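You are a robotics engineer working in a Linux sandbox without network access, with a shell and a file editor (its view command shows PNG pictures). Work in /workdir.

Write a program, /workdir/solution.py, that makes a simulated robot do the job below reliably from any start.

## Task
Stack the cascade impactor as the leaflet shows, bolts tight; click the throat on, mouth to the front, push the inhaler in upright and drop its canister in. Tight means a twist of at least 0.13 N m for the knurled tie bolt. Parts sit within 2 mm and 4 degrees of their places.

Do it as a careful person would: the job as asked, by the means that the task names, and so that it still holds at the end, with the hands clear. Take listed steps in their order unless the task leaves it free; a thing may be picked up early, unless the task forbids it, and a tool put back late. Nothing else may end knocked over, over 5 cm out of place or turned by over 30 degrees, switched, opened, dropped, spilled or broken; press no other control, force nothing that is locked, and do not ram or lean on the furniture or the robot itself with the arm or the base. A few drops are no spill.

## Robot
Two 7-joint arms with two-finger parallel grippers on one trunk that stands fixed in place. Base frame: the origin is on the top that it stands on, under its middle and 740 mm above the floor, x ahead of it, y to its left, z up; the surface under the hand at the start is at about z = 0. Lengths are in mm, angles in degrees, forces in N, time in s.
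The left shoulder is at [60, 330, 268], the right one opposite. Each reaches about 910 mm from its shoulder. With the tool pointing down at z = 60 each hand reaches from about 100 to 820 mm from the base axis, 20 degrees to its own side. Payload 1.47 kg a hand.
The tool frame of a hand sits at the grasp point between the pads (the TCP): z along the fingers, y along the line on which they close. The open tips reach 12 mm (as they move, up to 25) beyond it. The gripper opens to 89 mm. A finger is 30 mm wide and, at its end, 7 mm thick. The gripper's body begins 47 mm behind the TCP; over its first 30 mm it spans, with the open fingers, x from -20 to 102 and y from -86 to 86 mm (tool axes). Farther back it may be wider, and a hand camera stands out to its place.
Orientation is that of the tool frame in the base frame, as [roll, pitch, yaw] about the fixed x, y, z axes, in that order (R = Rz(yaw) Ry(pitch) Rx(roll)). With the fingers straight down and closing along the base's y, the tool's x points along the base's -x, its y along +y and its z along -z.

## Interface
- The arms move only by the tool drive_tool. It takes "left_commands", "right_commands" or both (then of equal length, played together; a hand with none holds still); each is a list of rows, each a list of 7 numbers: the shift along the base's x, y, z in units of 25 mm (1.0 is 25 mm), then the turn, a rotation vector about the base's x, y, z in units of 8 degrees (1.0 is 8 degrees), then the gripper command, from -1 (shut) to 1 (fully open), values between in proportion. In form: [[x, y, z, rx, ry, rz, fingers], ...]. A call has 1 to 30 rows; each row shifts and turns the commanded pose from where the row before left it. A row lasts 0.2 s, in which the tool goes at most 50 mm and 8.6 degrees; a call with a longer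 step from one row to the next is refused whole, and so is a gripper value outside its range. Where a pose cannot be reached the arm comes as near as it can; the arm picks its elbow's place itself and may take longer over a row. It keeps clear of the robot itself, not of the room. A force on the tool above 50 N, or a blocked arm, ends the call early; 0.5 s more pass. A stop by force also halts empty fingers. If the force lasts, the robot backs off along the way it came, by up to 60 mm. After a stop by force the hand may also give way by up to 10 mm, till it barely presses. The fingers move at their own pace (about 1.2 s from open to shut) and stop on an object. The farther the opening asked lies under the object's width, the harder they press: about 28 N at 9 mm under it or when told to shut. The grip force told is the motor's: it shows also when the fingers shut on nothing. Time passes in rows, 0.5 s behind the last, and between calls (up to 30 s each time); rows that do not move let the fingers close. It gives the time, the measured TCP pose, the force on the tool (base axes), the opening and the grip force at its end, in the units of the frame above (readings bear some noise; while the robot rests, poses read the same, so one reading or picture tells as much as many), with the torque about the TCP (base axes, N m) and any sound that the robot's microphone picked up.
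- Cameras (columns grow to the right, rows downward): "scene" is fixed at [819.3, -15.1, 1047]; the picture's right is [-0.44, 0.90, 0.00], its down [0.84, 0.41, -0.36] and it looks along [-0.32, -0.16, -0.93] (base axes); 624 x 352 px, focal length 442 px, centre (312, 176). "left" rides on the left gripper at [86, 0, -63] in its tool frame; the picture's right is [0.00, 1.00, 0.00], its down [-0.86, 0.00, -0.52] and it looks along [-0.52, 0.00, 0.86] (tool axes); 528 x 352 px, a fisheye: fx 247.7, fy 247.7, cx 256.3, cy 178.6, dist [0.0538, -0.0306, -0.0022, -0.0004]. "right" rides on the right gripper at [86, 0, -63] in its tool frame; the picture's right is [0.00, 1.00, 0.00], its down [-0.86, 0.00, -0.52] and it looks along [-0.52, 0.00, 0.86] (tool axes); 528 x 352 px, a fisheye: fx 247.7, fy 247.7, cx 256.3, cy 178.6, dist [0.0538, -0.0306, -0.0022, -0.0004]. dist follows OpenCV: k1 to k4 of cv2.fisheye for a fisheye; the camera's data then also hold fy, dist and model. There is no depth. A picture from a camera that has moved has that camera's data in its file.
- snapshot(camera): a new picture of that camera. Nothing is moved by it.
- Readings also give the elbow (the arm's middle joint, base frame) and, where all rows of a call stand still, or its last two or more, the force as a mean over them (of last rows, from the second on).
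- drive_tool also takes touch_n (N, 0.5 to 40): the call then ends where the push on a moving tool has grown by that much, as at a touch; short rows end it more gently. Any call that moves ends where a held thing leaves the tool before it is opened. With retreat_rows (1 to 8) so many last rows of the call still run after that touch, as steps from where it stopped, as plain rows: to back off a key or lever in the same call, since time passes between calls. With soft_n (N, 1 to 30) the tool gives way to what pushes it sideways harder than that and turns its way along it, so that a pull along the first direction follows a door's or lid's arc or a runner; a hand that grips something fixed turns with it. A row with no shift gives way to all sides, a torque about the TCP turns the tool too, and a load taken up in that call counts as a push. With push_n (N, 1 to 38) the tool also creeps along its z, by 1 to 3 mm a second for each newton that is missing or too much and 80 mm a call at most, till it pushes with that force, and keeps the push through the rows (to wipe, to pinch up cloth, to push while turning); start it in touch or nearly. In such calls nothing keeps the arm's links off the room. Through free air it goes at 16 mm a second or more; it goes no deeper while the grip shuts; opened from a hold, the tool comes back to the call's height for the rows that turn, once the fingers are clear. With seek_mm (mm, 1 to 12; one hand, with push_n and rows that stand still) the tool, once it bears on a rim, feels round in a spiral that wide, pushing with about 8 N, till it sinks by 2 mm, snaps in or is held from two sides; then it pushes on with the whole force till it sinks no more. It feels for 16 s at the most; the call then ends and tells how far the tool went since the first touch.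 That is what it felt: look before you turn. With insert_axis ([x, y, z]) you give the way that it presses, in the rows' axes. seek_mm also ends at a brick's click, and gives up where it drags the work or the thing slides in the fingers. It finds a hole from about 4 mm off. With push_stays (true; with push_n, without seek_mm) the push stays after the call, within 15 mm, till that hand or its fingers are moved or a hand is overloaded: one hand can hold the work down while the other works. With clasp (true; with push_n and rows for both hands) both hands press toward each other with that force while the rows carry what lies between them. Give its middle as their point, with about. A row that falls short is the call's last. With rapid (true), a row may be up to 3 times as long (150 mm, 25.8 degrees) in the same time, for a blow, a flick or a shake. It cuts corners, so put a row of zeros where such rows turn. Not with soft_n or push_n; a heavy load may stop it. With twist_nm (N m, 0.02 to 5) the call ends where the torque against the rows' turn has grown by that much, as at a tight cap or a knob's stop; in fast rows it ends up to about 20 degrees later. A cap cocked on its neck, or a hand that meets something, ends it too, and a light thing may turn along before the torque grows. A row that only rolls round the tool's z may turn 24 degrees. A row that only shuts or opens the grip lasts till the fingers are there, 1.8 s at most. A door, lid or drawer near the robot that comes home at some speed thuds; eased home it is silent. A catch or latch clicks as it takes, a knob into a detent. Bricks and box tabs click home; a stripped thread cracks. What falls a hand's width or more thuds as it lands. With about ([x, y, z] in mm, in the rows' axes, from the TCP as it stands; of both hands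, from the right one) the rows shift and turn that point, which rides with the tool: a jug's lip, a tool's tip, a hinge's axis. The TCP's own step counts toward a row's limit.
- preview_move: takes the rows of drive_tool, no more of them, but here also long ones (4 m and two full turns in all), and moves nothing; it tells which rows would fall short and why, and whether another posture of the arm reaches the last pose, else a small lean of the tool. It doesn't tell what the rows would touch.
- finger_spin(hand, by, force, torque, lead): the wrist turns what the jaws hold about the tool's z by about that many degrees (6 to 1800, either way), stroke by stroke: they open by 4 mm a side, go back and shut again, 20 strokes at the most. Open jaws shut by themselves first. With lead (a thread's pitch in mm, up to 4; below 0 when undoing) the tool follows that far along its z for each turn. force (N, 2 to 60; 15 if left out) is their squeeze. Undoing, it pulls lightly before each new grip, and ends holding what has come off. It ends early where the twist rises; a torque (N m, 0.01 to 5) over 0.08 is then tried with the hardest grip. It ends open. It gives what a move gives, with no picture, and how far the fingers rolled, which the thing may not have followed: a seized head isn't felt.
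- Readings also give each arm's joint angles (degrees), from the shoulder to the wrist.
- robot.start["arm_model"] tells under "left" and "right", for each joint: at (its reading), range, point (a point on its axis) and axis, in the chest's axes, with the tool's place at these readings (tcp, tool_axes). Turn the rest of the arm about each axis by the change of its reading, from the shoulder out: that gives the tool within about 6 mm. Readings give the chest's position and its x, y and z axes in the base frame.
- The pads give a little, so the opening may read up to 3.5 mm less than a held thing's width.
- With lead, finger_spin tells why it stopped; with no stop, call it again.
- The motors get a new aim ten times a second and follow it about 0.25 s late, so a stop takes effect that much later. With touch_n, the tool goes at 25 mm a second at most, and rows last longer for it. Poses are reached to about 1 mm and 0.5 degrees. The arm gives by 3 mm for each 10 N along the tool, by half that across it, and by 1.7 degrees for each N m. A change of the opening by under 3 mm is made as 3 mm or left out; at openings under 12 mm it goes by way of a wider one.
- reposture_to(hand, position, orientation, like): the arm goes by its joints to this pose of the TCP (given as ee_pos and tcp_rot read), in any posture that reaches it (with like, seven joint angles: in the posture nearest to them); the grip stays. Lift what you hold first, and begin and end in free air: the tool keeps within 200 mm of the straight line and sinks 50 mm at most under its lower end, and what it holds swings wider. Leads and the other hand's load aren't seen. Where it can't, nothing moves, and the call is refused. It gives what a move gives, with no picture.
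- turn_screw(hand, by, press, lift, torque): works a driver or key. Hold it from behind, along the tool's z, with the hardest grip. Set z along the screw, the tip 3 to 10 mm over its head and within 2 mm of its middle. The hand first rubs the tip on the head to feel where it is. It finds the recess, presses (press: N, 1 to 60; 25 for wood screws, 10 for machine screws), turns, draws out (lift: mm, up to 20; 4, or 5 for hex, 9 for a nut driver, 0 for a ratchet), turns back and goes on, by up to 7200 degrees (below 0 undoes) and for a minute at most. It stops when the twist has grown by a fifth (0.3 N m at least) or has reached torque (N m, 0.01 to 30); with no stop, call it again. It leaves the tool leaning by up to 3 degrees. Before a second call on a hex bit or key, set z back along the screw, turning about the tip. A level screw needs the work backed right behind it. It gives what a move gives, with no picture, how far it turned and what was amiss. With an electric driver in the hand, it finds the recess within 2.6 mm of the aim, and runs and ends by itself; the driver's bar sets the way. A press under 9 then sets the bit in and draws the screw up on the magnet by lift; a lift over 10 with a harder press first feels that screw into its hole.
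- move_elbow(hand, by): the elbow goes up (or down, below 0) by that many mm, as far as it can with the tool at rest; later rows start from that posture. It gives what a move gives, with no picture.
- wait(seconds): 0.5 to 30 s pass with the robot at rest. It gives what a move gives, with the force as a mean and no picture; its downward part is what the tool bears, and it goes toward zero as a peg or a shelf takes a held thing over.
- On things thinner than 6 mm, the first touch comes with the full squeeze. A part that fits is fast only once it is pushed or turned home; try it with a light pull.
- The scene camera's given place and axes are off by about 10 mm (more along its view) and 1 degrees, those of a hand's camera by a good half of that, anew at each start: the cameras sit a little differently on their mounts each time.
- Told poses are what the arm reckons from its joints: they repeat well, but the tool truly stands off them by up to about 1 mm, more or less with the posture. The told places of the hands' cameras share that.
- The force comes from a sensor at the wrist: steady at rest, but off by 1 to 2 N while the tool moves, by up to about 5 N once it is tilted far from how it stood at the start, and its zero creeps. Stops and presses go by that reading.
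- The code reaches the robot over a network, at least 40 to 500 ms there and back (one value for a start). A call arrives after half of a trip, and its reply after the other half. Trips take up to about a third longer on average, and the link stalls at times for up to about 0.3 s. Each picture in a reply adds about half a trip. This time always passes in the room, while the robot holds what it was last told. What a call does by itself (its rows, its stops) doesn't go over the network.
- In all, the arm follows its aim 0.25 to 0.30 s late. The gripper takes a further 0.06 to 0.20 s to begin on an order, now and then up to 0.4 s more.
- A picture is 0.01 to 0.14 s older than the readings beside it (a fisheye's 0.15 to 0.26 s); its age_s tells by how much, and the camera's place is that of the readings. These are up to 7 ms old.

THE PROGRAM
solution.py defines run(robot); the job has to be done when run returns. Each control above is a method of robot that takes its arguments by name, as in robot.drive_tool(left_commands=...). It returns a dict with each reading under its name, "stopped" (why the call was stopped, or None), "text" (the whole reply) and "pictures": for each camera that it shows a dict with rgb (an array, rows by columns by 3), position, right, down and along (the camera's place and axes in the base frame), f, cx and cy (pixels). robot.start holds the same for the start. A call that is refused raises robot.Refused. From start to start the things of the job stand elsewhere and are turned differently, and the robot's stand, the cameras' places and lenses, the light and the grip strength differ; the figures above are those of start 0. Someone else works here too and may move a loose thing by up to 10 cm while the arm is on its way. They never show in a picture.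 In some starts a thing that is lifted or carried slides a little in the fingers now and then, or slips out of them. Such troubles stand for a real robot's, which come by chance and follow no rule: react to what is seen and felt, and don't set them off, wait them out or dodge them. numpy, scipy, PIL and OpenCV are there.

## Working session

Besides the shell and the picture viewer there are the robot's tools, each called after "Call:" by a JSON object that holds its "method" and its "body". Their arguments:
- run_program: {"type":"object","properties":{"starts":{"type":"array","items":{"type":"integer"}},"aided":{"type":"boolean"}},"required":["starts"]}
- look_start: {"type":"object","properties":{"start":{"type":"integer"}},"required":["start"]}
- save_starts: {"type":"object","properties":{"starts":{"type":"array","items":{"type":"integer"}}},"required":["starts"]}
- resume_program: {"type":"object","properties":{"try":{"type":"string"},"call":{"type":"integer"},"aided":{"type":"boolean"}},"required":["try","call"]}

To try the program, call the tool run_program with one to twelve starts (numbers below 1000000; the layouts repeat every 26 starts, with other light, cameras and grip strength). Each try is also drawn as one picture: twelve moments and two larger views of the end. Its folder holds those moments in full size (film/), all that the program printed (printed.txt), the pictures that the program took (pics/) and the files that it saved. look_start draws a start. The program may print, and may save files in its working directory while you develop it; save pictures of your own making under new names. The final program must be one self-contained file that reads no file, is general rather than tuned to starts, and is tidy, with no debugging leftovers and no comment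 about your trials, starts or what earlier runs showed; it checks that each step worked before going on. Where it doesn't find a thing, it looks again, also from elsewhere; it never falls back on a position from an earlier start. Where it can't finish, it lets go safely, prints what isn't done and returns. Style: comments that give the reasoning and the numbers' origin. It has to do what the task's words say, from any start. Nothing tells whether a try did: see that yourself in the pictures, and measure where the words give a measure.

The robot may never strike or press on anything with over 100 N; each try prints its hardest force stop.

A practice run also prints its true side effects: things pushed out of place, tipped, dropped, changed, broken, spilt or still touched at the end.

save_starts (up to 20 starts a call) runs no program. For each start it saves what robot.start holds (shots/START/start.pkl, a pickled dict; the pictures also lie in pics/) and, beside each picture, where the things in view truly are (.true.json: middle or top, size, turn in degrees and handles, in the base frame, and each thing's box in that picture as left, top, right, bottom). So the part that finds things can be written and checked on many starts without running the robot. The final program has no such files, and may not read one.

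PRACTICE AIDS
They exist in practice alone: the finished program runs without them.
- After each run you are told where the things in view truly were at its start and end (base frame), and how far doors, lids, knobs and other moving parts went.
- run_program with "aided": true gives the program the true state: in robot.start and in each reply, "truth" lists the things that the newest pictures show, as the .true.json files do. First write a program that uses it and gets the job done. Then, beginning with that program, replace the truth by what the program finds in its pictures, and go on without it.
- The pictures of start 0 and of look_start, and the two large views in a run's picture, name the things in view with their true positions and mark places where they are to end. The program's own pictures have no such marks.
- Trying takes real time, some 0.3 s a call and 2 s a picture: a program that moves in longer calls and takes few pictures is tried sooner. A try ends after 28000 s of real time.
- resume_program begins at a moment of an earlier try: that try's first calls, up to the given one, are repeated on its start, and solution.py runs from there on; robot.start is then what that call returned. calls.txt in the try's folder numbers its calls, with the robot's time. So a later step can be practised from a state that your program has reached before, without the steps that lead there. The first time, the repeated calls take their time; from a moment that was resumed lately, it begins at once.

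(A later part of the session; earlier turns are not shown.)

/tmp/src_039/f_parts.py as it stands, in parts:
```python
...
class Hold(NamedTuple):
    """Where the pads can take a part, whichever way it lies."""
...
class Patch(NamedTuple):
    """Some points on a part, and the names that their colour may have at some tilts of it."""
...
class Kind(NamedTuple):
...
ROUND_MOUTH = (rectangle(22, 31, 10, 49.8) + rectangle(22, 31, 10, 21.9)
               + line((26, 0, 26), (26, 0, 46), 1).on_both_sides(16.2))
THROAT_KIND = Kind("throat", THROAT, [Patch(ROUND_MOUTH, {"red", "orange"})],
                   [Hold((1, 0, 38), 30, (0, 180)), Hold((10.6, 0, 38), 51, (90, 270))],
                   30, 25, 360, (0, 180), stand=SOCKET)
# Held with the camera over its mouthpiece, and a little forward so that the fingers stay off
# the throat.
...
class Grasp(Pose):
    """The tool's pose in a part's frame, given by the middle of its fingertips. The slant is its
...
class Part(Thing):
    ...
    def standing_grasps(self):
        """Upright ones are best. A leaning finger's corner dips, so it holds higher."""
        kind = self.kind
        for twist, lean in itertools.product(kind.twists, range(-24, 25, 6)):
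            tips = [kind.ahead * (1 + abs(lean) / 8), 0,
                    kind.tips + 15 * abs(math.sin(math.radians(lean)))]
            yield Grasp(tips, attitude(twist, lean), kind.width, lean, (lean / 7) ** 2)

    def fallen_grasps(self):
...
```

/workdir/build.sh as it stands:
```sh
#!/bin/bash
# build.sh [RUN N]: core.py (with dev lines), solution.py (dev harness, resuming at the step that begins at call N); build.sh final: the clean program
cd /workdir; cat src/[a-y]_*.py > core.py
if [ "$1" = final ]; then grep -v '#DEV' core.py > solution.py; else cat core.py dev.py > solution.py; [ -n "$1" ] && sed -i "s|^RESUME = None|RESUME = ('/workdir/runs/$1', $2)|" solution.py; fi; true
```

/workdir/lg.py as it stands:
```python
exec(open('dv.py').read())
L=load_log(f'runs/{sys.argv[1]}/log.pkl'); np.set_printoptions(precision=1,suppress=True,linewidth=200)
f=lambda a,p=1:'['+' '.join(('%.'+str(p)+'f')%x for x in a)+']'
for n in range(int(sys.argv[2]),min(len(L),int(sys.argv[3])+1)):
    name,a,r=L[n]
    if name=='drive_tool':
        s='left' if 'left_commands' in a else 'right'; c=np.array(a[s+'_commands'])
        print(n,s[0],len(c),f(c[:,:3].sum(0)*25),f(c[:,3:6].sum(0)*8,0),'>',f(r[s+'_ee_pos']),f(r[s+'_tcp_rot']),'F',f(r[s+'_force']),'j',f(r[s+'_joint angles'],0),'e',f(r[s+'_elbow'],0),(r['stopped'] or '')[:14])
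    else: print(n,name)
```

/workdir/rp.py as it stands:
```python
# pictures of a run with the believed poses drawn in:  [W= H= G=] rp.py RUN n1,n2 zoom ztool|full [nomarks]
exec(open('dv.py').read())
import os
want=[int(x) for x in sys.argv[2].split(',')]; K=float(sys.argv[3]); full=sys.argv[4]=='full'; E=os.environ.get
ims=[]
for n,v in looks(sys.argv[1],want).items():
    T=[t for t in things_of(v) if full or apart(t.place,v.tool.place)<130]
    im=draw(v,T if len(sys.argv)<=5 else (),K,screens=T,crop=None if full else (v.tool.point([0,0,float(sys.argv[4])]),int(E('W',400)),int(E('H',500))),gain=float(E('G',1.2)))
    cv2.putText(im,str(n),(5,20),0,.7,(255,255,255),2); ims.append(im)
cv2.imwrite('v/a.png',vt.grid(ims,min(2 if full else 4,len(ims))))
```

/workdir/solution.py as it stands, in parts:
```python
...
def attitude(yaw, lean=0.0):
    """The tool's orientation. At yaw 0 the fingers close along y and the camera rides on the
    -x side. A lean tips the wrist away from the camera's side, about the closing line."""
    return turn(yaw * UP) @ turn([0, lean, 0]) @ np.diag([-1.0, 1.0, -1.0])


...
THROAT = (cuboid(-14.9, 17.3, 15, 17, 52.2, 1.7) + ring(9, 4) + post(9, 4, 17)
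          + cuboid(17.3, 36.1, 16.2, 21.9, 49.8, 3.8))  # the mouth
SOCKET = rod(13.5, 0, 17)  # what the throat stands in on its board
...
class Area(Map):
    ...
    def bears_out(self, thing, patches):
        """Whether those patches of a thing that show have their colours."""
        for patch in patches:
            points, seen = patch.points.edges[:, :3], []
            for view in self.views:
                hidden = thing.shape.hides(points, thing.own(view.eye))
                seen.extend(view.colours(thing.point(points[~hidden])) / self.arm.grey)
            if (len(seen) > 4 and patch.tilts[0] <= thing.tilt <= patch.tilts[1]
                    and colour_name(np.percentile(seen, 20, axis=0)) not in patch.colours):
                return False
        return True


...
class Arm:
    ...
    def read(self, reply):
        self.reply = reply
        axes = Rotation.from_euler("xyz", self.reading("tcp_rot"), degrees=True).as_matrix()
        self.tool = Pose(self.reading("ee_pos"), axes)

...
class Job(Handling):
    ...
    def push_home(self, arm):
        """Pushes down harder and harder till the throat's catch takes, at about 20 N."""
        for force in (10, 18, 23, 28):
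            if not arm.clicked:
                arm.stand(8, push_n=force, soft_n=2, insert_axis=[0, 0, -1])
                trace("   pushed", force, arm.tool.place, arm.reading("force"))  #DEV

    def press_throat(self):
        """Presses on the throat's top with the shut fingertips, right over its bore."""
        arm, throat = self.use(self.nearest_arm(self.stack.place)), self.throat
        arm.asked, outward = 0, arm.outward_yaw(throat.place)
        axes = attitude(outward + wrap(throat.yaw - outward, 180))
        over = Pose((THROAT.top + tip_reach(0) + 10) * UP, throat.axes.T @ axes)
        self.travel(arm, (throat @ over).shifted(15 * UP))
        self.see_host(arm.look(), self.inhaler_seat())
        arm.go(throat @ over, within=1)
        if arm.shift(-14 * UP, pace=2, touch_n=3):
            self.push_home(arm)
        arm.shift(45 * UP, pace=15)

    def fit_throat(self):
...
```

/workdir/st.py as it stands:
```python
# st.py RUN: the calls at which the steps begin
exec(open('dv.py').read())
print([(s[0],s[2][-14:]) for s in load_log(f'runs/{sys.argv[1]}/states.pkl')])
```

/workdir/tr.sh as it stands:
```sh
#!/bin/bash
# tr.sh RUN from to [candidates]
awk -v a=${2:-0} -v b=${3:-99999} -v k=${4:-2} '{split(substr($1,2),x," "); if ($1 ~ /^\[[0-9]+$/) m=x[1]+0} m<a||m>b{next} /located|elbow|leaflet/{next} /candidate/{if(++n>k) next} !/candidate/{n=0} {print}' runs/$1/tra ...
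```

```bash
cd /workdir; python3 - <<'E'
def sub(f,a,b):
    s=open(f).read(); assert s.count(a)==1,(f,a,s.count(a)); open(f,'w').write(s.replace(a,b))
sub('src/f_parts.py','''        """Upright ones are best. A leaning finger's corner dips, so it holds higher."""
        kind = self.kind
        for twist, lean in itertools.product(kind.twists, range(-24, 25, 6)):
            tips = [kind.ahead * (1 + abs(lean) / 8), 0,
                    kind.tips + 15 * abs(math.sin(math.radians(lean)))]
            yield Grasp(tips, attitude(twist, lean), kind.width, lean, (lean / 7) ** 2)
''','''        """Upright ones are best. A leaning finger's corner dips, so it holds higher; and where it
        leans toward what it is to stay off, its tip keeps farther from that."""
        kind, away = self.kind, np.sign(self.kind.ahead)
        for twist, lean in itertools.product(kind.twists, range(-24, 25, 6)):
            axes = attitude(twist, lean)
            tips = [kind.ahead + 22 * away * max(0, away * axes[0, 2]), 0,
                    kind.tips + 15 * abs(axes[2, 0])]
            yield Grasp(tips, axes, kind.width, lean, (lean / 7) ** 2)
''')
sub('src/f_parts.py','''THROAT_KIND = Kind("throat", THROAT, [Patch(ROUND_MOUTH, {"red", "orange"})],
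                   [Hold((1, 0, 38), 30, (0, 180)), Hold((10.6, 0, 38), 51, (90, 270))],
                   30, 25, 360, (0, 180), stand=SOCKET)
''','''# Held a little back, so that the pads lie flat on its body and stay off the wider mouth.
THROAT_KIND = Kind("throat", THROAT, [Patch(ROUND_MOUTH, {"red", "orange"})],
                   [Hold((1, 0, 38), 30, (0, 180)), Hold((10.6, 0, 38), 51, (90, 270))],
                   30, 25, 360, (0, 180), -0.5, SOCKET)
''')
E
./build.sh 039_start136 615
# test of the fallback: the push in the grip is left out
python3 - <<'E'
s=open('/workdir/solution.py').read()
a='''            self.push_home(arm)
            return True
'''
assert s.count(a)==1
open('/workdir/solution.py','w').write(s.replace(a,'            return True\n'))
E
```

```text
(no output)
```

Call:
{"method": "resume_program", "body": {"try": "039_start136", "call": 615}}

```text
start 136: the program ran to its end; ended at 1235 s after 92 calls; force stops 0; side effects: none; picture: runs/041_start136/film.png
truly, at the start (base frame, mm): impactor base middle [361.0, -99.0, 26.0], turned 138.0 degrees; black filter cassette middle [242.0, 154.0, 14.0], turned 135.0 degrees; purple impactor stage middle [550.0, -414.0, 19.0], turned 132.0 degrees; collection cup middle [290.0, 106.0, 14.0], turned 135.0 degrees; blue impactor stage middle [615.0, -356.0, 19.0], turned 132.0 degrees; collection cup middle [338.0, 58.0, 14.0], turned 135.0 degrees; green impactor stage middle [492.0, -350.0, 19.0], turned 132.0 degrees; collection cup middle [564.0, -171.0, 14.0], turned 132.0 degrees; yellow impactor stage middle [499.0, -228.0, 19.0], turned 132.0 degrees; collection cup middle [621.0, -234.0, 14.0], turned 132.0 degrees; orange impactor stage middle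 [435.0, -287.0, 19.0], turned 132.0 degrees; collection cup middle [678.0, -297.0, 14.0], turned 132.0 degrees; red impactor stage middle [557.0, -292.0, 19.0], turned 132.0 degrees; inlet cone middle [190.0, -39.0, 26.0], turned 135.0 degrees; test inhaler middle [274.0, 13.0, 36.0], turned 135.0 degrees; test canister middle [209.0, 84.0, 36.0], turned 135.0 degrees
truly, at the end (base frame, mm): impactor base middle [361.0, -98.0, 26.0], turned 137.0 degrees; purple impactor stage middle [369.0, -90.0, 31.0], turned 135.0 degrees; blue impactor stage middle [368.0, -90.0, 49.0], turned 120.0 degrees; green impactor stage middle [368.0, -90.0, 67.0], turned 165.0 degrees; yellow impactor stage middle [368.0, -90.0, 85.0], turned 150.0 degrees; orange impactor stage middle [369.0, -90.0, 103.0], turned 166.0 degrees; red impactor stage middle [369.0, -91.0, 121.0], turned 167.0 degrees; inlet cone middle [369.0, -90.0, 145.0], turned 138.0 degrees; test inhaler middle [398.0, -57.0, 199.0], turned 140.0 degrees; test canister middle [403.0, -51.0, 214.0], turned 123.0 degrees; knurled tie bolt middle [337.0, -61.0, 103.0], turned 130.0 degrees; knurled tie bolt middle [400.0, -119.0, 103.0], turned -158.0 degrees; throat middle [376.0, -82.0, 175.0], turned 139.0 degrees; impactor leaflet middle [328.0, -493.0, 133.0], turned 141.0 degrees; stage board middle [555.0, -294.0, 4.0], turned 132.0 degrees
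The impactor is assembled.
calls 707 real 167 cpu 4
```

```bash
cd /workdir; ./tr.sh 041_start136 615 720 | cut -c1-170 | head -70; python3 lg.py 041_start136 632 648 | cut -c1-200
```

```text
[615 1087] STEP click the throat on
[615 1087] plan throat right toll 3 take 19 goal 1 total 20 lean -12 -12 roll -37 11 30 [369.23 -92.26 147.3 ] tilt 0 0
[617 1091]    see throat [ 0.73 -0.43  0.  ] -0.17 0.79
[619 1093]    see throat [ 0.31 -0.33  0.  ] 0.08 0.78
[623 1099]    gripped 29.90 28.20 [-0.45 -0.1   0.1 ]
[624 1099]    see throat [-0.77 -0.23  0.  ] 0.00 0.93
[627 1107]    see throat [0.18 0.56 0.  ] 0.00 0.83
[627 1107]    stack [368.25 -90.99] 47.87 0.74
[627 1107]    see cone [1.44 1.12 0.  ] -0.50 0.85
[631 1113]    stop stopped in row 10 (right hand): touch None 29.90
[631 1113]    felt [-0.3   0.55  8.34] [-0.1 -0.1 -0.3]
[632 1116]    settled [-0.73  0.17  1.24] tool [0.9  0.42 7.06] [ 0.14  0.01 -0.02] [1.2 1.  3. ]
[635 1119]    stack [368.33 -90.8 ] 47.71 0.80
[635 1119]    see cone [-0.33 -0.08  0.  ] 0.58 0.78
[635 1119]    see throat [-1.12 -0.18  0.  ] 0.06 0.92
[635 1119]    seated [-1.12 -0.18 -0.  ]
[637 1122]    see throat [ 0.1  -0.02  0.  ] 0.17 0.87
[639 1126]    stop stopped in row 7 (right hand): touch None 0.00
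[640 1128]    pushed 10 [370.2 -90.3 224.4] [-2.1  0.   9.3]
[641 1130]    stop None snap 0.00
[641 1130]    pushed 18 [369.4 -90.7 223.3] [-1.6  0.1 18.3]
[642 1131] STEP push the inhaler in
[642 1131] plan inhaler left toll 1 take 11 goal 0 total 20 lean -6 -6 roll -81 -83 28.30 [401.29 -53.38 170.7 ] tilt 0 0
[646 1141]    see inhaler [-0.65  0.21  0.  ] -0.40 0.95
[648 1143]    see inhaler [-0.22 -0.11  0.  ] 0.01 0.87
[651 1149]    gripped 28.40 27.70 [-0.22 -0.6  -0.3 ]
[652 1149]    see inhaler [0.36 0.19 0.  ] 0.00 0.89
[656 1156]    see inhaler [ 0.06  0.05 -0.  ] 0.00 0.86
[656 1156]    see throat [0.24 0.8  0.  ] -0.26 0.65
[660 1166]    settled [ 0.12 -0.1   0.68] tool [18.12 -0.17 -1.94] [ 0.08 -0.21  0.19] [ 3.5 -0.4  1. ]
[663 1169]    see throat [ 0.61 -0.38  0.  ] 0.25 0.82
[663 1169]    see inhaler [0.1  0.11 0.01] 0.00 0.91
[663 1169]    seated [ 0.3   0.11 -0.6 ]
[663 1169] STEP drop the canister in
[663 1169] plan canister left toll 3 take 12 goal 1 total 15 lean -12 -10 roll -1 -23 22.70 [402.16 -51.58 185.08] tilt 0 3
[665 1173]    see canister [ 0.39 -0.08  0.  ] 0.00 0.86
[667 1175]    see canister [-0.18 -0.07  0.  ] 0.00 0.86
[671 1180]    gripped 22.80 27.90 [0.13 0.07 0.27]
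[672 1180]    see canister [-0.13  0.1   0.  ] 0.00 0.74
[675 1188]    see canister [-0.27  0.4   0.01] 0.00 0.80
[675 1188]    see inhaler [-0.22  0.15 -0.01] 0.00 0.78
[679 1198]    felt [-1.83  0.14  2.35] [1.2 0.1 1.9]
[682 1200]    see inhaler [1.02 1.55 0.05] 0.00 0.84
[682 1200]    see canister [ 0.16 -0.59 -0.02] 0.00 0.85
[682 1200]    seated [-0.43 -0.43 -0.02]
[682 1200] STEP set the inhaler straight
[682 1200] plan inhaler left toll 0 take 9 goal 0 total 19 lean 3 0 roll -83 -83 28.30 [401.53 -52.48 170.7 ] tilt 3 0
[685 1205]    see throat [0.12 0.33 0.  ] -0.61 0.79
[687 1210]    see throat [-0.6  -0.19  0.  ] 0.42 0.75
[687 1210]    see inhaler [1.65 0.93 0.09] 0.00 0.91
[687 1210]    seated [ 1.86  0.93 -0.6 ]
[693 1216]    see throat [0.12 0.01 0.  ] -0.13 0.79
[693 1216]    see inhaler [1.28 0.88 0.07] 0.00 0.89
[693 1216]    seated [ 1.48  0.88 -0.6 ]
[699 1222]    see throat [-0.1  -0.09  0.  ] 0.12 0.76
[699 1222]    see inhaler [2.56 0.91 0.13] 0.00 0.95
[699 1222]    seated [ 2.76  0.91 -0.6 ]
[705 1228]    see throat [0.09 0.33 0.  ] -0.00 0.74
[705 1228]    see inhaler [1.55 0.18 0.08] 0.00 0.93
[705 1228]    seated [ 1.76  0.18 -0.6 ]
[706 1230] STEP take the hands away
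632 r 12 [0.0 0.0 0.0] [0 0 0] > [368.2 -90.4 201.0] [179.7 11.4 48.4] F [1.2 1.0 3.0] j [19 -5 20 125 -1 71 -10] e [77 -305 564] 
633 r 1 [0.0 0.0 0.0] [0 0 0] > [368.1 -90.5 199.3] [179.6 12.1 48.4] F [-0.2 0.3 0.6] j [19 -4 20 124 -1 71 -10] e [81 -304 564] 
634 r 4 [0.0 0.0 49.3] [0 0 0] > [368.1 -90.3 248.8] [179.5 11.7 48.4] F [-0.2 0.4 0.3] j [19 -7 19 119 -0 79 -10] e [67 -309 565] 
635 snapshot
636 r 4 [1.0 -0.9 0.5] [9 -7 0] > [369.2 -91.3 249.8] [-179.9 0.1 48.9] F [-0.1 0.3 0.6] j [19 -17 17 130 5 66 -16] e [21 -327 563] 
637 snapshot
638 r 1 [0.1 0.5 -15.0] [-0 0 0] > [368.5 -90.5 234.3] [-179.9 0.1 49.0] F [-0.4 0.4 0.5] j [19 -16 17 132 5 64 -16] e [25 -326 564] 
639 r 7 [0.0 0.0 -14.0] [0 0 0] > [368.9 -90.5 224.6] [-179.8 0.1 48.9] F [-0.7 0.3 1.5] j [19 -15 17 133 5 62 -16] e [27 -325 564] stopped in row
640 r 8 [0.0 0.0 0.0] [0 0 0] > [370.2 -90.3 224.4] [-179.6 0.2 48.9] F [-2.1 0.0 9.3] j [19 -15 17 132 5 62 -16] e [29 -324 564] 
641 r 8 [0.0 0.0 0.0] [0 0 0] > [369.4 -90.7 223.3] [-179.9 0.1 48.9] F [-1.6 0.1 18.3] j [19 -15 17 133 5 62 -16] e [28 -324 564] 
642 r 3 [0.0 0.0 45.0] [0 0 0] > [366.8 -92.3 257.5] [-179.8 0.9 48.9] F [-0.2 0.6 0.4] j [19 -17 17 128 5 69 -16] e [21 -327 563] 
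643 r 11 [63.1 -337.7 72.5] [0 -1 -53] > [429.8 -429.9 330.2] [-179.7 0.0 -3.8] F [-0.4 0.7 0.7] j [-5 -19 -8 119 -2 80 -9] e [14 -333 562] 
644 l 24 [-149.3 -408.4 -175.7] [3 2 -161] > [281.5 21.4 155.4] [-180.0 6.0 -134.9] F [0.7 -0.3 1.2] j [75 -11 -18 141 -12 52 -70] e [74 341 565] 
645 l 1 [0.5 -0.6 -39.7] [0 0 0] > [282.1 21.1 115.2] [179.9 6.0 -134.8] F [0.8 -0.5 0.8] j [75 -6 -18 143 -11 44 -70] e [80 316 565] 
646 snapshot
647 l 1 [-1.2 -1.7 -12.8] [0 -0 -0] > [281.6 19.5 102.8] [180.0 6.0 -135.3] F [0.9 -0.2 1.0] j [75 -4 -18 144 -11 42 -70] e [83 307 564] 
648 snapshot
```

```bash
cd /workdir; ./tr.sh 040_start136 689 720 | cut -c1-170 | head -20; for r in runs/038_start10[23] runs/039_start{105,111,141}; do echo $r; awk '/STEP push the inh/{f=1} f' $r/trace.txt | grep -E "STEP|seated" | cut -c1-60 | tr '\n' ' '; echo; done; python3 st.py 041_start136 | tail -6; ./build.sh 041_start136 642
```

```text
[689 1211]    see inhaler [0.57 1.14 0.03] 0.00 0.88
[689 1211]    see canister [ 0.53 -0.53 -0.01] 0.00 0.88
[689 1211]    seated [-0.2  -0.72 -0.01]
[689 1211] STEP set the inhaler straight
[689 1211] plan inhaler left toll 3 take 13 goal 1 total 16 lean 15 12 roll -87 -87 28.30 [403.09 -53.65 170.7 ] tilt 3 0
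[693 1217]    see throat [0.1  0.16 0.  ] -0.39 0.79
[695 1222]    see throat [-0.2  -0.12  0.  ] 0.91 0.89
[695 1222]    see inhaler [ 1.87 -0.69  0.1 ] 0.00 0.75
[695 1222]    seated [ 2.07 -0.69 -0.6 ]
[701 1228]    see throat [-0.02  0.18  0.  ] -0.00 0.85
[701 1228]    see inhaler [ 1.56 -0.61  0.08] 0.00 0.87
[701 1228]    seated [ 1.76 -0.61 -0.6 ]
[707 1234]    see throat [ 0.18 -0.4   0.  ] 0.33 0.91
[707 1234]    see inhaler [ 1.56 -0.12  0.08] 0.00 0.89
[707 1234]    seated [ 1.76 -0.12 -0.6 ]
[708 1237] STEP take the hands away
runs/038_start102
[974 1741] STEP push the inhaler in [993 1776]    seated [ 0.18 -0.06 -0.6 ] [993 1776] STEP drop the canister in [1013 1810]    seated [ 0.79 -1.01  0.04] [1013 1810] STEP set the inhaler straight [1018 1822]    seated [ 2.72  0.25 -0.6 ] [1019 1824] STEP take the hands away 
runs/038_start103
[693 1441] STEP push the inhaler in [711 1479]    seated [ 0.46  0.55 -0.6 ] [711 1479] STEP drop the canister in [730 1518]    seated [ 0.69 -0.64  0.04] [730 1518] STEP set the inhaler straight [736 1532]    seated [ 2.6   0.94 -0.6 ] [741 1538]    seated [ 2.47  0.22 -0.6 ] [742 1541] STEP take the hands away 
runs/039_start105
[851 1649] STEP push the inhaler in [869 1686]    seated [ 0.14 -0.65 -0.6 ] [869 1686] STEP drop the canister in [888 1726]    seated [ 0.92 -0.64  0.05] [888 1726] STEP set the inhaler straight [893 1738]    seated [ 3.78  1.54 -0.6 ] [899 1746]    seated [ 4.14  0.63 -0.6 ] [905 1753]    seated [ 3.84  0.24 -0.6 ] [906 1756] STEP take the hands away 
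runs/039_start111
[741 1261] STEP push the inhaler in [767 1304]    seated [ 2.36 -0.52 -0.6 ] [767 1304] STEP drop the canister in [786 1336]    seated [ 1.23 -0.7   0.06] [786 1336] STEP set the inhaler straight [791 1346]    seated [ 4.68 -0.39 -0.6 ] [792 1349] STEP take the hands away 
runs/039_start141
[626 1156] STEP push the inhaler in [646 1195]    seated [ 0.35  0.34 -0.6 ] [646 1195] STEP drop the canister in [666 1230]    seated [ 1.5  -0.37  0.08] [666 1230] STEP set the inhaler straight [671 1243]    seated [ 2.03 -0.49 -0.6 ] [672 1246] STEP take the hands away 
[(615, ' the throat on'), (642, 'the inhaler in'), (663, 'he canister in'), (682, 'haler straight'), (706, 'the hands away')]
```

Call:
{"method": "resume_program", "body": {"try": "041_start136", "call": 642, "aided": true}}

```text
start 136: the program ran to its end; ended at 1216 s after 47 calls; force stops 0; side effects: none; picture: runs/042_start136/film.png
truly, at the start (base frame, mm): impactor base middle [361.0, -99.0, 26.0], turned 138.0 degrees; black filter cassette middle [242.0, 154.0, 14.0], turned 135.0 degrees; purple impactor stage middle [550.0, -414.0, 19.0], turned 132.0 degrees; collection cup middle [290.0, 106.0, 14.0], turned 135.0 degrees; blue impactor stage middle [615.0, -356.0, 19.0], turned 132.0 degrees; collection cup middle [338.0, 58.0, 14.0], turned 135.0 degrees; green impactor stage middle [492.0, -350.0, 19.0], turned 132.0 degrees; collection cup middle [564.0, -171.0, 14.0], turned 132.0 degrees; yellow impactor stage middle [499.0, -228.0, 19.0], turned 132.0 degrees; collection cup middle [621.0, -234.0, 14.0], turned 132.0 degrees; orange impactor stage middle [435.0, -287.0, 19.0], turned 132.0 degrees; collection cup middle [678.0, -297.0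, 14.0], turned 132.0 degrees; red impactor stage middle [557.0, -292.0, 19.0], turned 132.0 degrees; inlet cone middle [190.0, -39.0, 26.0], turned 135.0 degrees; test inhaler middle [274.0, 13.0, 36.0], turned 135.0 degrees; test canister middle [209.0, 84.0, 36.0], turned 135.0 degrees
truly, at the end (base frame, mm): impactor base middle [361.0, -98.0, 26.0], turned 137.0 degrees; purple impactor stage middle [369.0, -90.0, 31.0], turned 135.0 degrees; blue impactor stage middle [368.0, -90.0, 49.0], turned 120.0 degrees; green impactor stage middle [368.0, -90.0, 67.0], turned 165.0 degrees; yellow impactor stage middle [368.0, -90.0, 85.0], turned 150.0 degrees; orange impactor stage middle [369.0, -90.0, 103.0], turned 166.0 degrees; red impactor stage middle [369.0, -91.0, 121.0], turned 167.0 degrees; inlet cone middle [369.0, -90.0, 145.0], turned 138.0 degrees; test inhaler middle [398.0, -58.0, 199.0], turned 139.0 degrees; test canister middle [404.0, -51.0, 214.0], turned 122.0 degrees; knurled tie bolt middle [337.0, -61.0, 103.0], turned 130.0 degrees; knurled tie bolt middle [400.0, -119.0, 103.0], turned -158.0 degrees; throat middle [376.0, -82.0, 175.0], turned 139.0 degrees; impactor leaflet middle [328.0, -493.0, 133.0], turned 141.0 degrees; stage board middle [555.0, -294.0, 4.0], turned 132.0 degrees
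The impactor is assembled.
calls 689 real 98 cpu 3
```

```bash
cd /workdir; ./tr.sh 042_start136 642 720 | cut -c1-170 | grep -E "STEP|seated|plan|settled|felt"; cat > /tmp/h.py <<'E'
import pickle,sys,numpy as np
def load(p):
    out=[]
    with open(p,'rb') as f:
        while True:
            try: out.append(pickle.load(f))
            except Exception: return out
L=load('runs/%s/log.pkl'%sys.argv[1]); first=True
for i,(n,a,rep) in enumerate(L):
    if rep.get('truth') and n=='snapshot':
        T=rep['truth']
        if first: print(str(T)[:1200]); first=False
        D={t['name']:t for t in T} if isinstance(T,list) else None
        if D and 'throat' in D and 'test inhaler' in D:
            print(i,D['throat'].get('middle'),D['test inhaler'].get('middle'),D['throat'].get('turn'),D['test inhaler'].get('turn'))
E
python3 /tmp/h.py 042_start136
```

```text
[642 1131] STEP push the inhaler in
[642 1131] plan inhaler left toll 1 take 11 goal 0 total 20 lean -6 -6 roll -81 -83 28.30 [401.29 -53.38 170.7 ] tilt 0 0
[660 1166]    settled [ 0.79 -0.51  0.71] tool [17.78 -0.38 -1.94] [ 0.29 -0.12  0.21] [2.2 2.2 1.8]
[663 1168]    seated [ 0.49 -0.39 -0.6 ]
[663 1168] STEP drop the canister in
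[663 1168] plan canister left toll 3 take 12 goal 1 total 15 lean -12 -10 roll -1 -23 22.70 [402.37 -51.98 185.08] tilt 0 3
[679 1198]    felt [-1.2  -0.02  2.58] [ 0.7 -0.1  0.9]
[682 1200]    seated [-0.22 -0.61 -0.01]
[682 1200] STEP set the inhaler straight
[682 1200] plan inhaler left toll 1 take 10 goal 0 total 20 lean -3 -6 roll -83 -83 28.30 [401.23 -52.69 170.7 ] tilt 3 0
[687 1210]    seated [ 2.15 -0.2  -0.6 ]
[688 1212] STEP take the hands away
[{'name': 'impactor base', 'centre': [361.0, -98.0, 26.0], 'size': [130.0, 112.0, 52.0], 'yaw': 137.0, 'tilt': 0, 'foot_top_z': [0.0, 52.0]}, {'name': 'purple impactor stage', 'centre': [369.0, -90.0, 31.0], 'size': [54.0, 54.0, 22.0], 'yaw': 135.0, 'tilt': 0, 'foot_top_z': [20.0, 42.0]}, {'name': 'blue impactor stage', 'centre': [368.0, -90.0, 49.0], 'size': [54.0, 54.0, 22.0], 'yaw': 120.0, 'tilt': 0, 'foot_top_z': [37.0, 60.0]}, {'name': 'green impactor stage', 'centre': [368.0, -90.0, 67.0], 'size': [54.0, 54.0, 22.0], 'yaw': 165.0, 'tilt': 0, 'foot_top_z': [55.0, 78.0]}, {'name': 'yellow impactor stage', 'centre': [368.0, -90.0, 85.0], 'size': [54.0, 54.0, 22.0], 'yaw': 150.0, 'tilt': 0, 'foot_top_z': [73.0, 96.0]}, {'name': 'orange impactor stage', 'centre': [369.0, -90.0, 103.0], 'size': [54.0, 54.0, 22.0], 'yaw': 166.0, 'tilt': 0, 'foot_top_z': [91.0, 114.0]}, {'name': 'red impactor stage', 'centre': [369.0, -91.0, 121.0], 'size': [54.0, 54.0, 22.0], 'yaw': 167.0, 'tilt': 0, 'foot_top_z': [109.0, 132.0]}, {'name': 'inlet cone', 'centre': [369.0, -90.0, 145.0], 'size': [108.0, 54.0, 36.0], 'yaw': 138.0, 'tilt': 0, 'foot_top_z': [127.0, 164.0]}, {'name': 'test inhaler', 'cent
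646 None None None None
648 None None None None
652 None None None None
656 None None None None
663 None None None None
665 None None None None
667 None None None None
672 None None None None
676 None None None None
682 None None None None
685 None None None None
687 None None None None
```

```bash
cd /workdir; cat >> /tmp/h.py <<'E'
print()
for i,(n,a,rep) in enumerate(L):
    if rep.get('truth') and n=='snapshot' and i>=660:
        for t in rep['truth']:
            if t['name'] in('throat','test inhaler','test canister'): print(i,t)
E
python3 /tmp/h.py 042_start136 | tail -24 | cut -c1-220; W=520 H=700 python3 rp.py 042_start136 663,682,685,687 2 0
```

```text
663 {'name': 'test inhaler', 'centre': [398.0, -58.0, 199.0], 'size': [29.0, 45.0, 56.0], 'yaw': 139.0, 'tilt': 3, 'foot_top_z': [169.0, 228.0]}
663 {'name': 'test canister', 'centre': [209.0, 84.0, 36.0], 'size': [23.0, 23.0, 55.0], 'yaw': 135.0, 'tilt': 0, 'foot_top_z': [8.0, 63.0]}
663 {'name': 'throat', 'centre': [376.0, -82.0, 175.0], 'size': [32.0, 51.0, 48.0], 'yaw': 139.0, 'tilt': 0, 'foot_top_z': [151.0, 200.0]}
665 {'name': 'test inhaler', 'centre': [398.0, -58.0, 199.0], 'size': [29.0, 45.0, 56.0], 'yaw': 139.0, 'tilt': 3, 'foot_top_z': [169.0, 228.0]}
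665 {'name': 'test canister', 'centre': [209.0, 84.0, 36.0], 'size': [23.0, 23.0, 55.0], 'yaw': 135.0, 'tilt': 0, 'foot_top_z': [8.0, 63.0]}
665 {'name': 'throat', 'centre': [376.0, -82.0, 175.0], 'size': [32.0, 51.0, 48.0], 'yaw': 139.0, 'tilt': 0, 'foot_top_z': [151.0, 200.0]}
667 {'name': 'test inhaler', 'centre': [398.0, -58.0, 199.0], 'size': [29.0, 45.0, 56.0], 'yaw': 139.0, 'tilt': 3, 'foot_top_z': [169.0, 228.0]}
667 {'name': 'test canister', 'centre': [209.0, 84.0, 36.0], 'size': [23.0, 23.0, 55.0], 'yaw': 135.0, 'tilt': 0, 'foot_top_z': [8.0, 63.0]}
667 {'name': 'throat', 'centre': [376.0, -82.0, 175.0], 'size': [32.0, 51.0, 48.0], 'yaw': 139.0, 'tilt': 0, 'foot_top_z': [151.0, 200.0]}
672 {'name': 'test inhaler', 'centre': [398.0, -58.0, 199.0], 'size': [29.0, 45.0, 56.0], 'yaw': 139.0, 'tilt': 3, 'foot_top_z': [169.0, 228.0]}
672 {'name': 'test canister', 'centre': [209.0, 84.0, 36.0], 'size': [23.0, 23.0, 55.0], 'yaw': 135.0, 'tilt': 0, 'foot_top_z': [8.0, 63.0]}
672 {'name': 'throat', 'centre': [376.0, -82.0, 175.0], 'size': [32.0, 51.0, 48.0], 'yaw': 139.0, 'tilt': 0, 'foot_top_z': [151.0, 200.0]}
676 {'name': 'test inhaler', 'centre': [398.0, -58.0, 199.0], 'size': [29.0, 45.0, 56.0], 'yaw': 139.0, 'tilt': 3, 'foot_top_z': [169.0, 228.0]}
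676 {'name': 'test canister', 'centre': [405.0, -48.0, 263.0], 'size': [23.0, 23.0, 55.0], 'yaw': 124.0, 'tilt': 3, 'foot_top_z': [235.0, 292.0]}
676 {'name': 'throat', 'centre': [376.0, -82.0, 175.0], 'size': [32.0, 51.0, 48.0], 'yaw': 139.0, 'tilt': 0, 'foot_top_z': [151.0, 200.0]}
682 {'name': 'test inhaler', 'centre': [398.0, -58.0, 199.0], 'size': [29.0, 45.0, 56.0], 'yaw': 139.0, 'tilt': 3, 'foot_top_z': [169.0, 228.0]}
682 {'name': 'test canister', 'centre': [404.0, -51.0, 214.0], 'size': [23.0, 23.0, 55.0], 'yaw': 122.0, 'tilt': 3, 'foot_top_z': [185.0, 242.0]}
682 {'name': 'throat', 'centre': [376.0, -82.0, 175.0], 'size': [32.0, 51.0, 48.0], 'yaw': 139.0, 'tilt': 0, 'foot_top_z': [151.0, 200.0]}
685 {'name': 'test inhaler', 'centre': [398.0, -58.0, 199.0], 'size': [29.0, 45.0, 56.0], 'yaw': 139.0, 'tilt': 3, 'foot_top_z': [169.0, 228.0]}
685 {'name': 'test canister', 'centre': [404.0, -51.0, 214.0], 'size': [23.0, 23.0, 55.0], 'yaw': 122.0, 'tilt': 3, 'foot_top_z': [185.0, 242.0]}
685 {'name': 'throat', 'centre': [376.0, -82.0, 175.0], 'size': [32.0, 51.0, 48.0], 'yaw': 139.0, 'tilt': 0, 'foot_top_z': [151.0, 200.0]}
687 {'name': 'test inhaler', 'centre': [398.0, -58.0, 199.0], 'size': [29.0, 45.0, 56.0], 'yaw': 139.0, 'tilt': 3, 'foot_top_z': [169.0, 228.0]}
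687 {'name': 'test canister', 'centre': [404.0, -51.0, 214.0], 'size': [23.0, 23.0, 55.0], 'yaw': 122.0, 'tilt': 3, 'foot_top_z': [185.0, 242.0]}
687 {'name': 'throat', 'centre': [376.0, -82.0, 175.0], 'size': [32.0, 51.0, 48.0], 'yaw': 139.0, 'tilt': 0, 'foot_top_z': [151.0, 200.0]}
```

View /workdir/v/a.png

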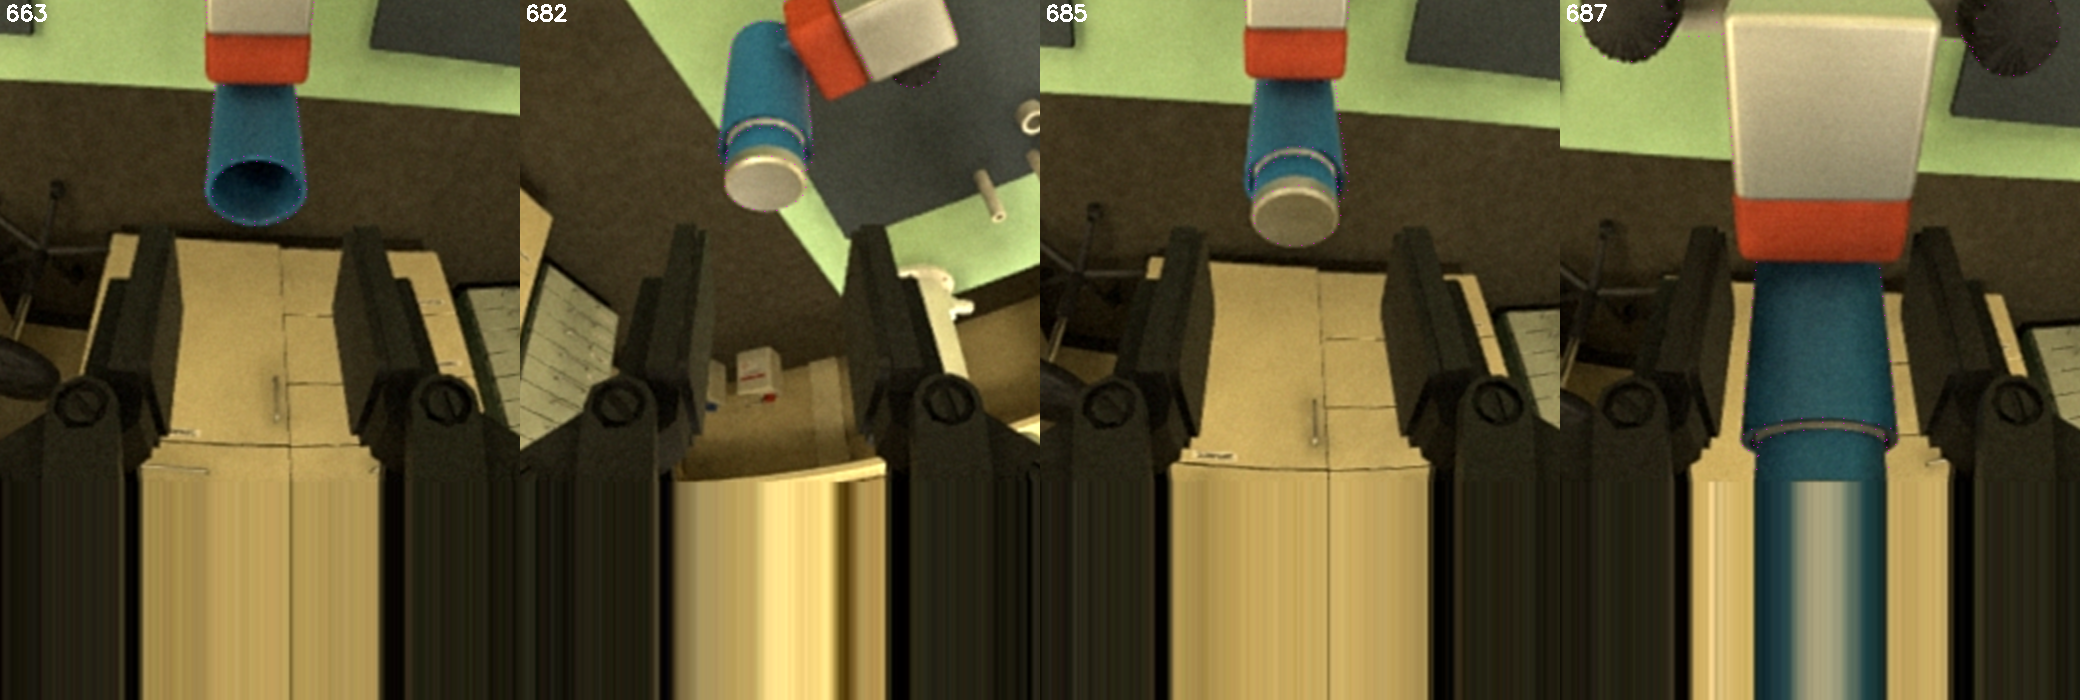

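```bash
cd /workdir; for f in exp1.py exp2.py exp3.py; do echo "== $f"; head -c 1800 $f; done; grep -l "push_n" runs/*/solution.py | wc -l; ls runs | tr '\n' ' '
```

```text
== exp1.py

def run(robot):
    import os
    arms = [Arm(robot, s) for s in ("left", "right")]
    plates = [t for _, t in find_plates(View(robot.start["pictures"]["scene"]))]
    base = plates[2]
    boards = sorted(plates[:2], key=lambda b: -b.place[1])
    park = {"left": (330, 330, 300), "right": (430, -430, 330)}
    r = arms[1]
    p = np.array(park["right"], float); r.travel(Pose(p, attitude(r.outward_yaw(p) + 60 * np.sign(-r.reading("joint angles")[6]))), 330)
    for arm, board in zip(arms, boards):
        sg = np.sign(arm.sign * arm.reading("joint angles")[6])
        for roll, z in ((110, 250), (0, 235), (-110, 220)):
            p = at_height(board.place, z)
            try:
                arm.travel(Pose(p, attitude(arm.outward_yaw(p) + sg * roll)), 0)
            except Trouble as e:
                print(e)
            print(arm.side[0], round(arm.roll(arm.tool)), arm.reading("joint angles")[6], end="; ")
            arm.look()
        for roll, z in ((-70, 110), (70, 110)):
            p = at_height(base.place, z)
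            try:
                arm.travel(Pose(p, attitude(arm.outward_yaw(p) + sg * roll)), 220 if roll < 0 else 0)
            except Trouble as e:
                print(e)
            print(arm.side[0], round(arm.roll(arm.tool)), arm.reading("joint angles")[6], end="; ")
            arm.look()
        p = np.array(park[arm.side], float)
        arm.travel(Pose(p, attitude(arm.outward_yaw(p))), 250)
    robot.snapshot(camera="scene")
== exp2.py
def _run(robot):
    J=Job(robot); set_state(J,[s for s in load_log(RESUME[0]+'/states.pkl') if 'tighten' in s[2]][0][3])
    L=load_log(RESUME[0]+'/log.pkl')[:RESUME[1]+1]
    for a in J.arms:
        a.read([e[2] for e in L if a.side+'_ee_pos' in e[2]][-1])
    bolt=J.bolts[0]; arm=J.see_head(bolt); back=arm.tool
    def truth():
        arm.go(back.shifted([-40,-220,90]))
        T=robot.snapshot(camera='scene').get('truth')
        trace('truth',' '.join('%s %s y%s t%s %s'%(t['name'][-4:],t['centre'],t['yaw'],t['tilt'],t['foot_top_z']) for t in T if 'bolt' in t['name'] or 'cone' in t['name']))
        arm.go(back)
    truth()
    for angle in (100,200,270,270,270,100):
        J.reach_round(arm,bolt); J.wind_back(arm)
        zero=np.mean([arm.twist() for _ in range(3)]); arm.asked=0; arm.stand(3,soft_n=2); start=arm.roll_now(); out=[]; tw=0
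        for _ in range(12):
            left=angle-(start-arm.roll_now())
            if left<5: break
            s=arm.drive([[0,0,0,0,0,-5]]*min(30,round(left/5)),twist_nm=max(0.17-tw,0.04)); tw=arm.twist()-zero
            out.append('%.0f%s:%.2f'%(start-arm.roll_now(),'S' if s else '',tw))
        trace('stroke',' '.join(out))
        J.leave(arm); truth()
== exp3.py


_job_run = _run
def _truth(reply, name, place):
    T = [t for t in reply.get("truth") or [] if name.split()[0] in t["name"]]
    return min(T, key=lambda t: apart(t["centre"], place)) if T else None


def _tumble(J, part, tilt, widths=None):
    places = {arm: J.free_places(arm, part) for arm in J.arms}
    def goals(arm, grasp):
        for lean in wrap(grasp.slant + np.arange(0, 360, 90)):
            if LEAST_LEAN <= lean <= MOST_LEAN and (not widths or grasp.width in widths):
                rest = Thing(part.shape, Pose(np.zeros(3), attitude(0, lean) @ grasp.axes.T))
                rest.place = -at_height(rest.middle, rest.corners[:, 2].min())
                if abs(rest.tilt - tilt) < 8:
                    yield ((lean - 15) / 20) ** 2, (place @ rest for place in places[arm]), False
    choice = J.choose(part, part.fallen_grasps(), goals)
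    if not choice:
        raise Trouble("no plan")
    return choice[:3]


def _run(robot):
    key = round(robot.start["right_ee_pos"][0])
    if key not in (449, 425):
        return _job_run(robot)
    J = Job(robot); DEV["job"] = J; DEV["step"] = "find the parts"
    J.survey()
    _append("states.pkl", (REC.n, 0, "start", get_state(J))); _append("states.pkl", (REC.n, 1, "after", get_state(J)))
    see = J.see
    def lenient(view, part, freedoms, doubt=0):
        before = Pose(part.place, part.axes)
        see(view, part, freedoms, doubt)
        if length(before.place - part.place) > 6:
            part.put(before)
        return True
    J.see = lenient
    if key == 449:
        todo = [(J.stages[1], (90, 180, -1, -1)), (J.cups[0], (90, 180, -1, -1)), (J.filter, (90, 180)), (J.cone, (90, 180, -1, -1))]
    else:
        todo = [(J.canister, (90, 180, -1, -1)), (J.inhaler, (90, 180, -1, -1)), (J.throat, (90, 180, -59
003_start0 004_start0 005_start0 006_start0 007_start0 008_start0 009_start0 010_start0 011_start0 012_start0 013_start0 014_start0 015_start0 016_start0 017_start0 017_start11 017_start17 017_start6 018_start0 018_start11 018_start17 018_start28 018_start39 018_start50 018_start6 018_start77 019_start0 019_start11 019_start2 019_start6 020_start11 021_start0 021_start11 021_start2 021_start6 022_start0 023_start11 024_start0 024_start11 024_start2 024_start6 025_start0 026_start0 027_start0 028_start0 029_start0 030_start101 030_start102 030_start103 030_start104 031_start101 031_start102 031_start103 031_start105 032_start101 033_start101 034_start107 034_start108 034_start109 034_start111 035_start107 035_start108 035_start109 035_start111 036_start107 036_start108 036_start109 036_start111 037_start107 037_start108 037_start109 037_start111 038_start102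 038_start103 038_start105 038_start111 039_start105 039_start111 039_start136 039_start141 040_start136 041_start136 042_start136 
```

```bash
cd /workdir; for r in runs/0[012]*; do if grep -q -i "inhaler" $r/printed.txt 2>/dev/null; then echo "$r $(grep -c -i inhaler $r/printed.txt) $(grep -i -E 'snap|click' $r/printed.txt | wc -l)"; fi; done | head -30; grep -h -o "push_n[^,]*" runs/0*/calls.txt | sort | uniq -c | sort -rn | head -20
```

```text
runs/019_start0 1 1
runs/019_start11 1 1
runs/019_start2 1 1
runs/019_start6 1 1
runs/021_start0 1 1
runs/021_start11 1 1
runs/021_start2 1 1
runs/021_start6 1 1
runs/024_start0 1 1
runs/024_start2 1 1
runs/024_start6 1 1
runs/025_start0 1 0
runs/026_start0 1 0
runs/027_start0 2 0
```

```bash
cd /workdir; cat > /tmp/h2.py <<'E'
import pickle,glob,collections,os
def load(p):
    out=[]
    with open(p,'rb') as f:
        while True:
            try: out.append(pickle.load(f))
            except Exception: return out
for r in sorted(glob.glob('runs/0[012]*')):
    if not os.path.exists(r+'/log.pkl'): continue
    L=load(r+'/log.pkl')
    rows=[]
    for i,(n,a,rep) in enumerate(L):
        ax=a.get('insert_axis')
        if (ax and abs(ax[2])<0.5) or a.get('clasp') or a.get('push_stays') or ('left_commands' in a and 'right_commands' in a) or str(rep.get('heard')) in('snap','click'):
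            rows.append((i,{k:v for k,v in a.items() if 'commands' not in k and k!='insert_axis'},rep.get('heard')))
    if rows: print(r,rows[:12])
E
python3 /tmp/h2.py | cut -c1-700
```

```text
runs/025_start0 [(596, {'push_n': 23, 'soft_n': 2}, 'snap')]
runs/026_start0 [(606, {'push_n': 18, 'soft_n': 2}, 'snap')]
runs/027_start0 [(591, {'push_n': 18, 'soft_n': 2}, 'snap')]
runs/028_start0 [(591, {'push_n': 18, 'soft_n': 2}, 'snap'), (659, {'push_n': 3, 'soft_n': 1}, None), (660, {'push_n': 3, 'soft_n': 1}, None)]
runs/029_start0 [(591, {'push_n': 18, 'soft_n': 2}, 'snap'), (615, {'push_n': 3, 'soft_n': 1}, None)]
```

```bash
cd /workdir; for r in 025 026 027 028 029; do echo "== $r"; awk '/STEP push the inh/{f=1} /STEP drop/{f=0} f' runs/${r}_start0/trace.txt | grep -vE "see |stack |elbow" | cut -c1-170 | head -24; done; ls v | head -80
```

```text
== 025
[599 1073] STEP push the inhaler in
[599 1073] plan inhaler left [-12.     0.     7.25   3.77] 0 213.37
[603 1082]    confirm [-0.62  0.63  0.  ] 5.59 0.80
[605 1083]    confirm [-0.14 -1.    0.  ] 5.46 0.83
[608 1090]    gripped 28.30 27.60 [-0.46 -0.09 -1.34]
[609 1090]    confirm [0.9  0.26 0.  ] 5.23 0.60
[609 1090]    grip [-1.19  0.3  -1.23]
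[614 1097]    SLID [-0.   -0.05 -0.01]
[614 1097]    load [ 1.53  0.76 -0.35] 0.00 0.59
== 026
[609 1108] STEP push the inhaler in
[609 1108] plan inhaler left [-12.     0.     7.25   4.13] 0 213.75
[613 1117]    confirm [-0.56  0.1   0.  ] 5.50 0.84
[615 1119]    confirm [-0.32 -0.41  0.  ] 4.82 0.78
[619 1126]    gripped 28.30 27.80 [0.36 0.08 0.26]
[620 1126]    confirm [1.12 0.94 0.  ] 6.22 0.70
[620 1126]    grip [-0.71  0.94  0.28]
[625 1134]    load [ 1.16  0.31 -0.26] 0.79 0.64
[625 1134]    fitting throat [  1.79  -0.45 147.45] [-0.51 -0.79 -1.44] 0.49
== 027
[594 1066] STEP push the inhaler in
[594 1066] plan inhaler left [-12.     0.     7.25   5.05] 0 214.66
[598 1074]    confirm [-0.69 -0.19  0.  ] 4.79 0.94
[600 1076]    confirm [-0.46  0.23  0.  ] 4.75 0.92
[603 1082]    gripped 28.30 28.00 [0.13 0.43 0.66]
[604 1082]    confirm [0.  1.2 0. ] 5.95 0.85
[604 1082]    grip [0.51 0.86 0.45]
[609 1091]    load [ 0.04 -0.45 -0.01] 0.00 0.91
[609 1091]    fitting throat [ -0.27  -0.41 147.46] [-0.3 -0.7 -0. ] 0.96
[612 1094]    load [-0.02 -0.02  0.  ] 0.00 0.90
[612 1094]    fitting throat [ -0.09  -0.5  147.46] [-0.3  -0.7  -0.08] 0.95
[615 1099]    stop stopped in row 8 (left hand): touch None 28.30
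[615 1099]    felt [11.05 -0.49  0.16] [ 0.4  0.8 -0.3]
[617 1100]    load [ 0.03  0.02 -0.01] 0.00 0.92
[617 1100]    fitting throat [  0.24  -0.5  147.46] [-0.3  -0.7  -0.06] 0.98
[621 1106]    stop stopped in row 9 (left hand): touch None 28.30
[621 1106]    felt [9.3  0.09 0.18] [0.1 0.5 0. ]
[623 1107]    load [-0.03  0.03  0.01] 0.00 0.93
[623 1107]    fitting throat [ -0.09  -0.55 147.46] [-0.3  -0.7  -0.02] 0.96
[627 1113]    stop stopped in row 8 (left hand): touch None 28.30
[627 1113]    felt [11.27  0.56  0.16] [ 0.6  0.  -0.3]
[629 1114]    load [ 0. -0. -0.] 0.00 0.90
[629 1114]    fitting throat [ -0.06  -0.4  147.46] [-0.3  -0.7   0.01] 0.95
[633 1121]    stop stopped in row 8 (left hand): touch None 28.30
== 028
== 029
[594 1066] STEP push the inhaler in
[594 1066] plan inhaler left [-12.     0.     7.25   6.32] 0 214.66
[598 1074]    confirm [-0.44 -0.12  0.  ] 4.75 0.94
[600 1076]    confirm [-0.99 -0.04  0.  ] 4.86 0.90
[605 1084]    gripped 28.30 28.50 [-0.59 -0.67 -0.04]
[606 1084]    confirm [0.28 0.05 0.  ] 4.72 0.93
[606 1084]    grip [-0.7   0.63 -0.01]
[611 1092]    load [ 0.99  0.02 -0.23] 0.00 0.90
[611 1092]    fitting throat [  0.45  -0.67 147.46] [-0.3 -0.7 -0.2] 0.97
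[615 1101]    settled [-1.74  0.42  0.45] tool [19.57 -0.53 -4.38] [-0.03 -0.1   0.  ] [ 2.8 -0.5  0.8]
[618 1104]    fitting inhaler [ 52.21  -1.58 171.89] [-0.39 -1.26 -1.78] 0.82
a.png
b.png
c.png
leaflet.png
o1.txt
o2.txt
sc0.png
sc1.png
sc2.png
```

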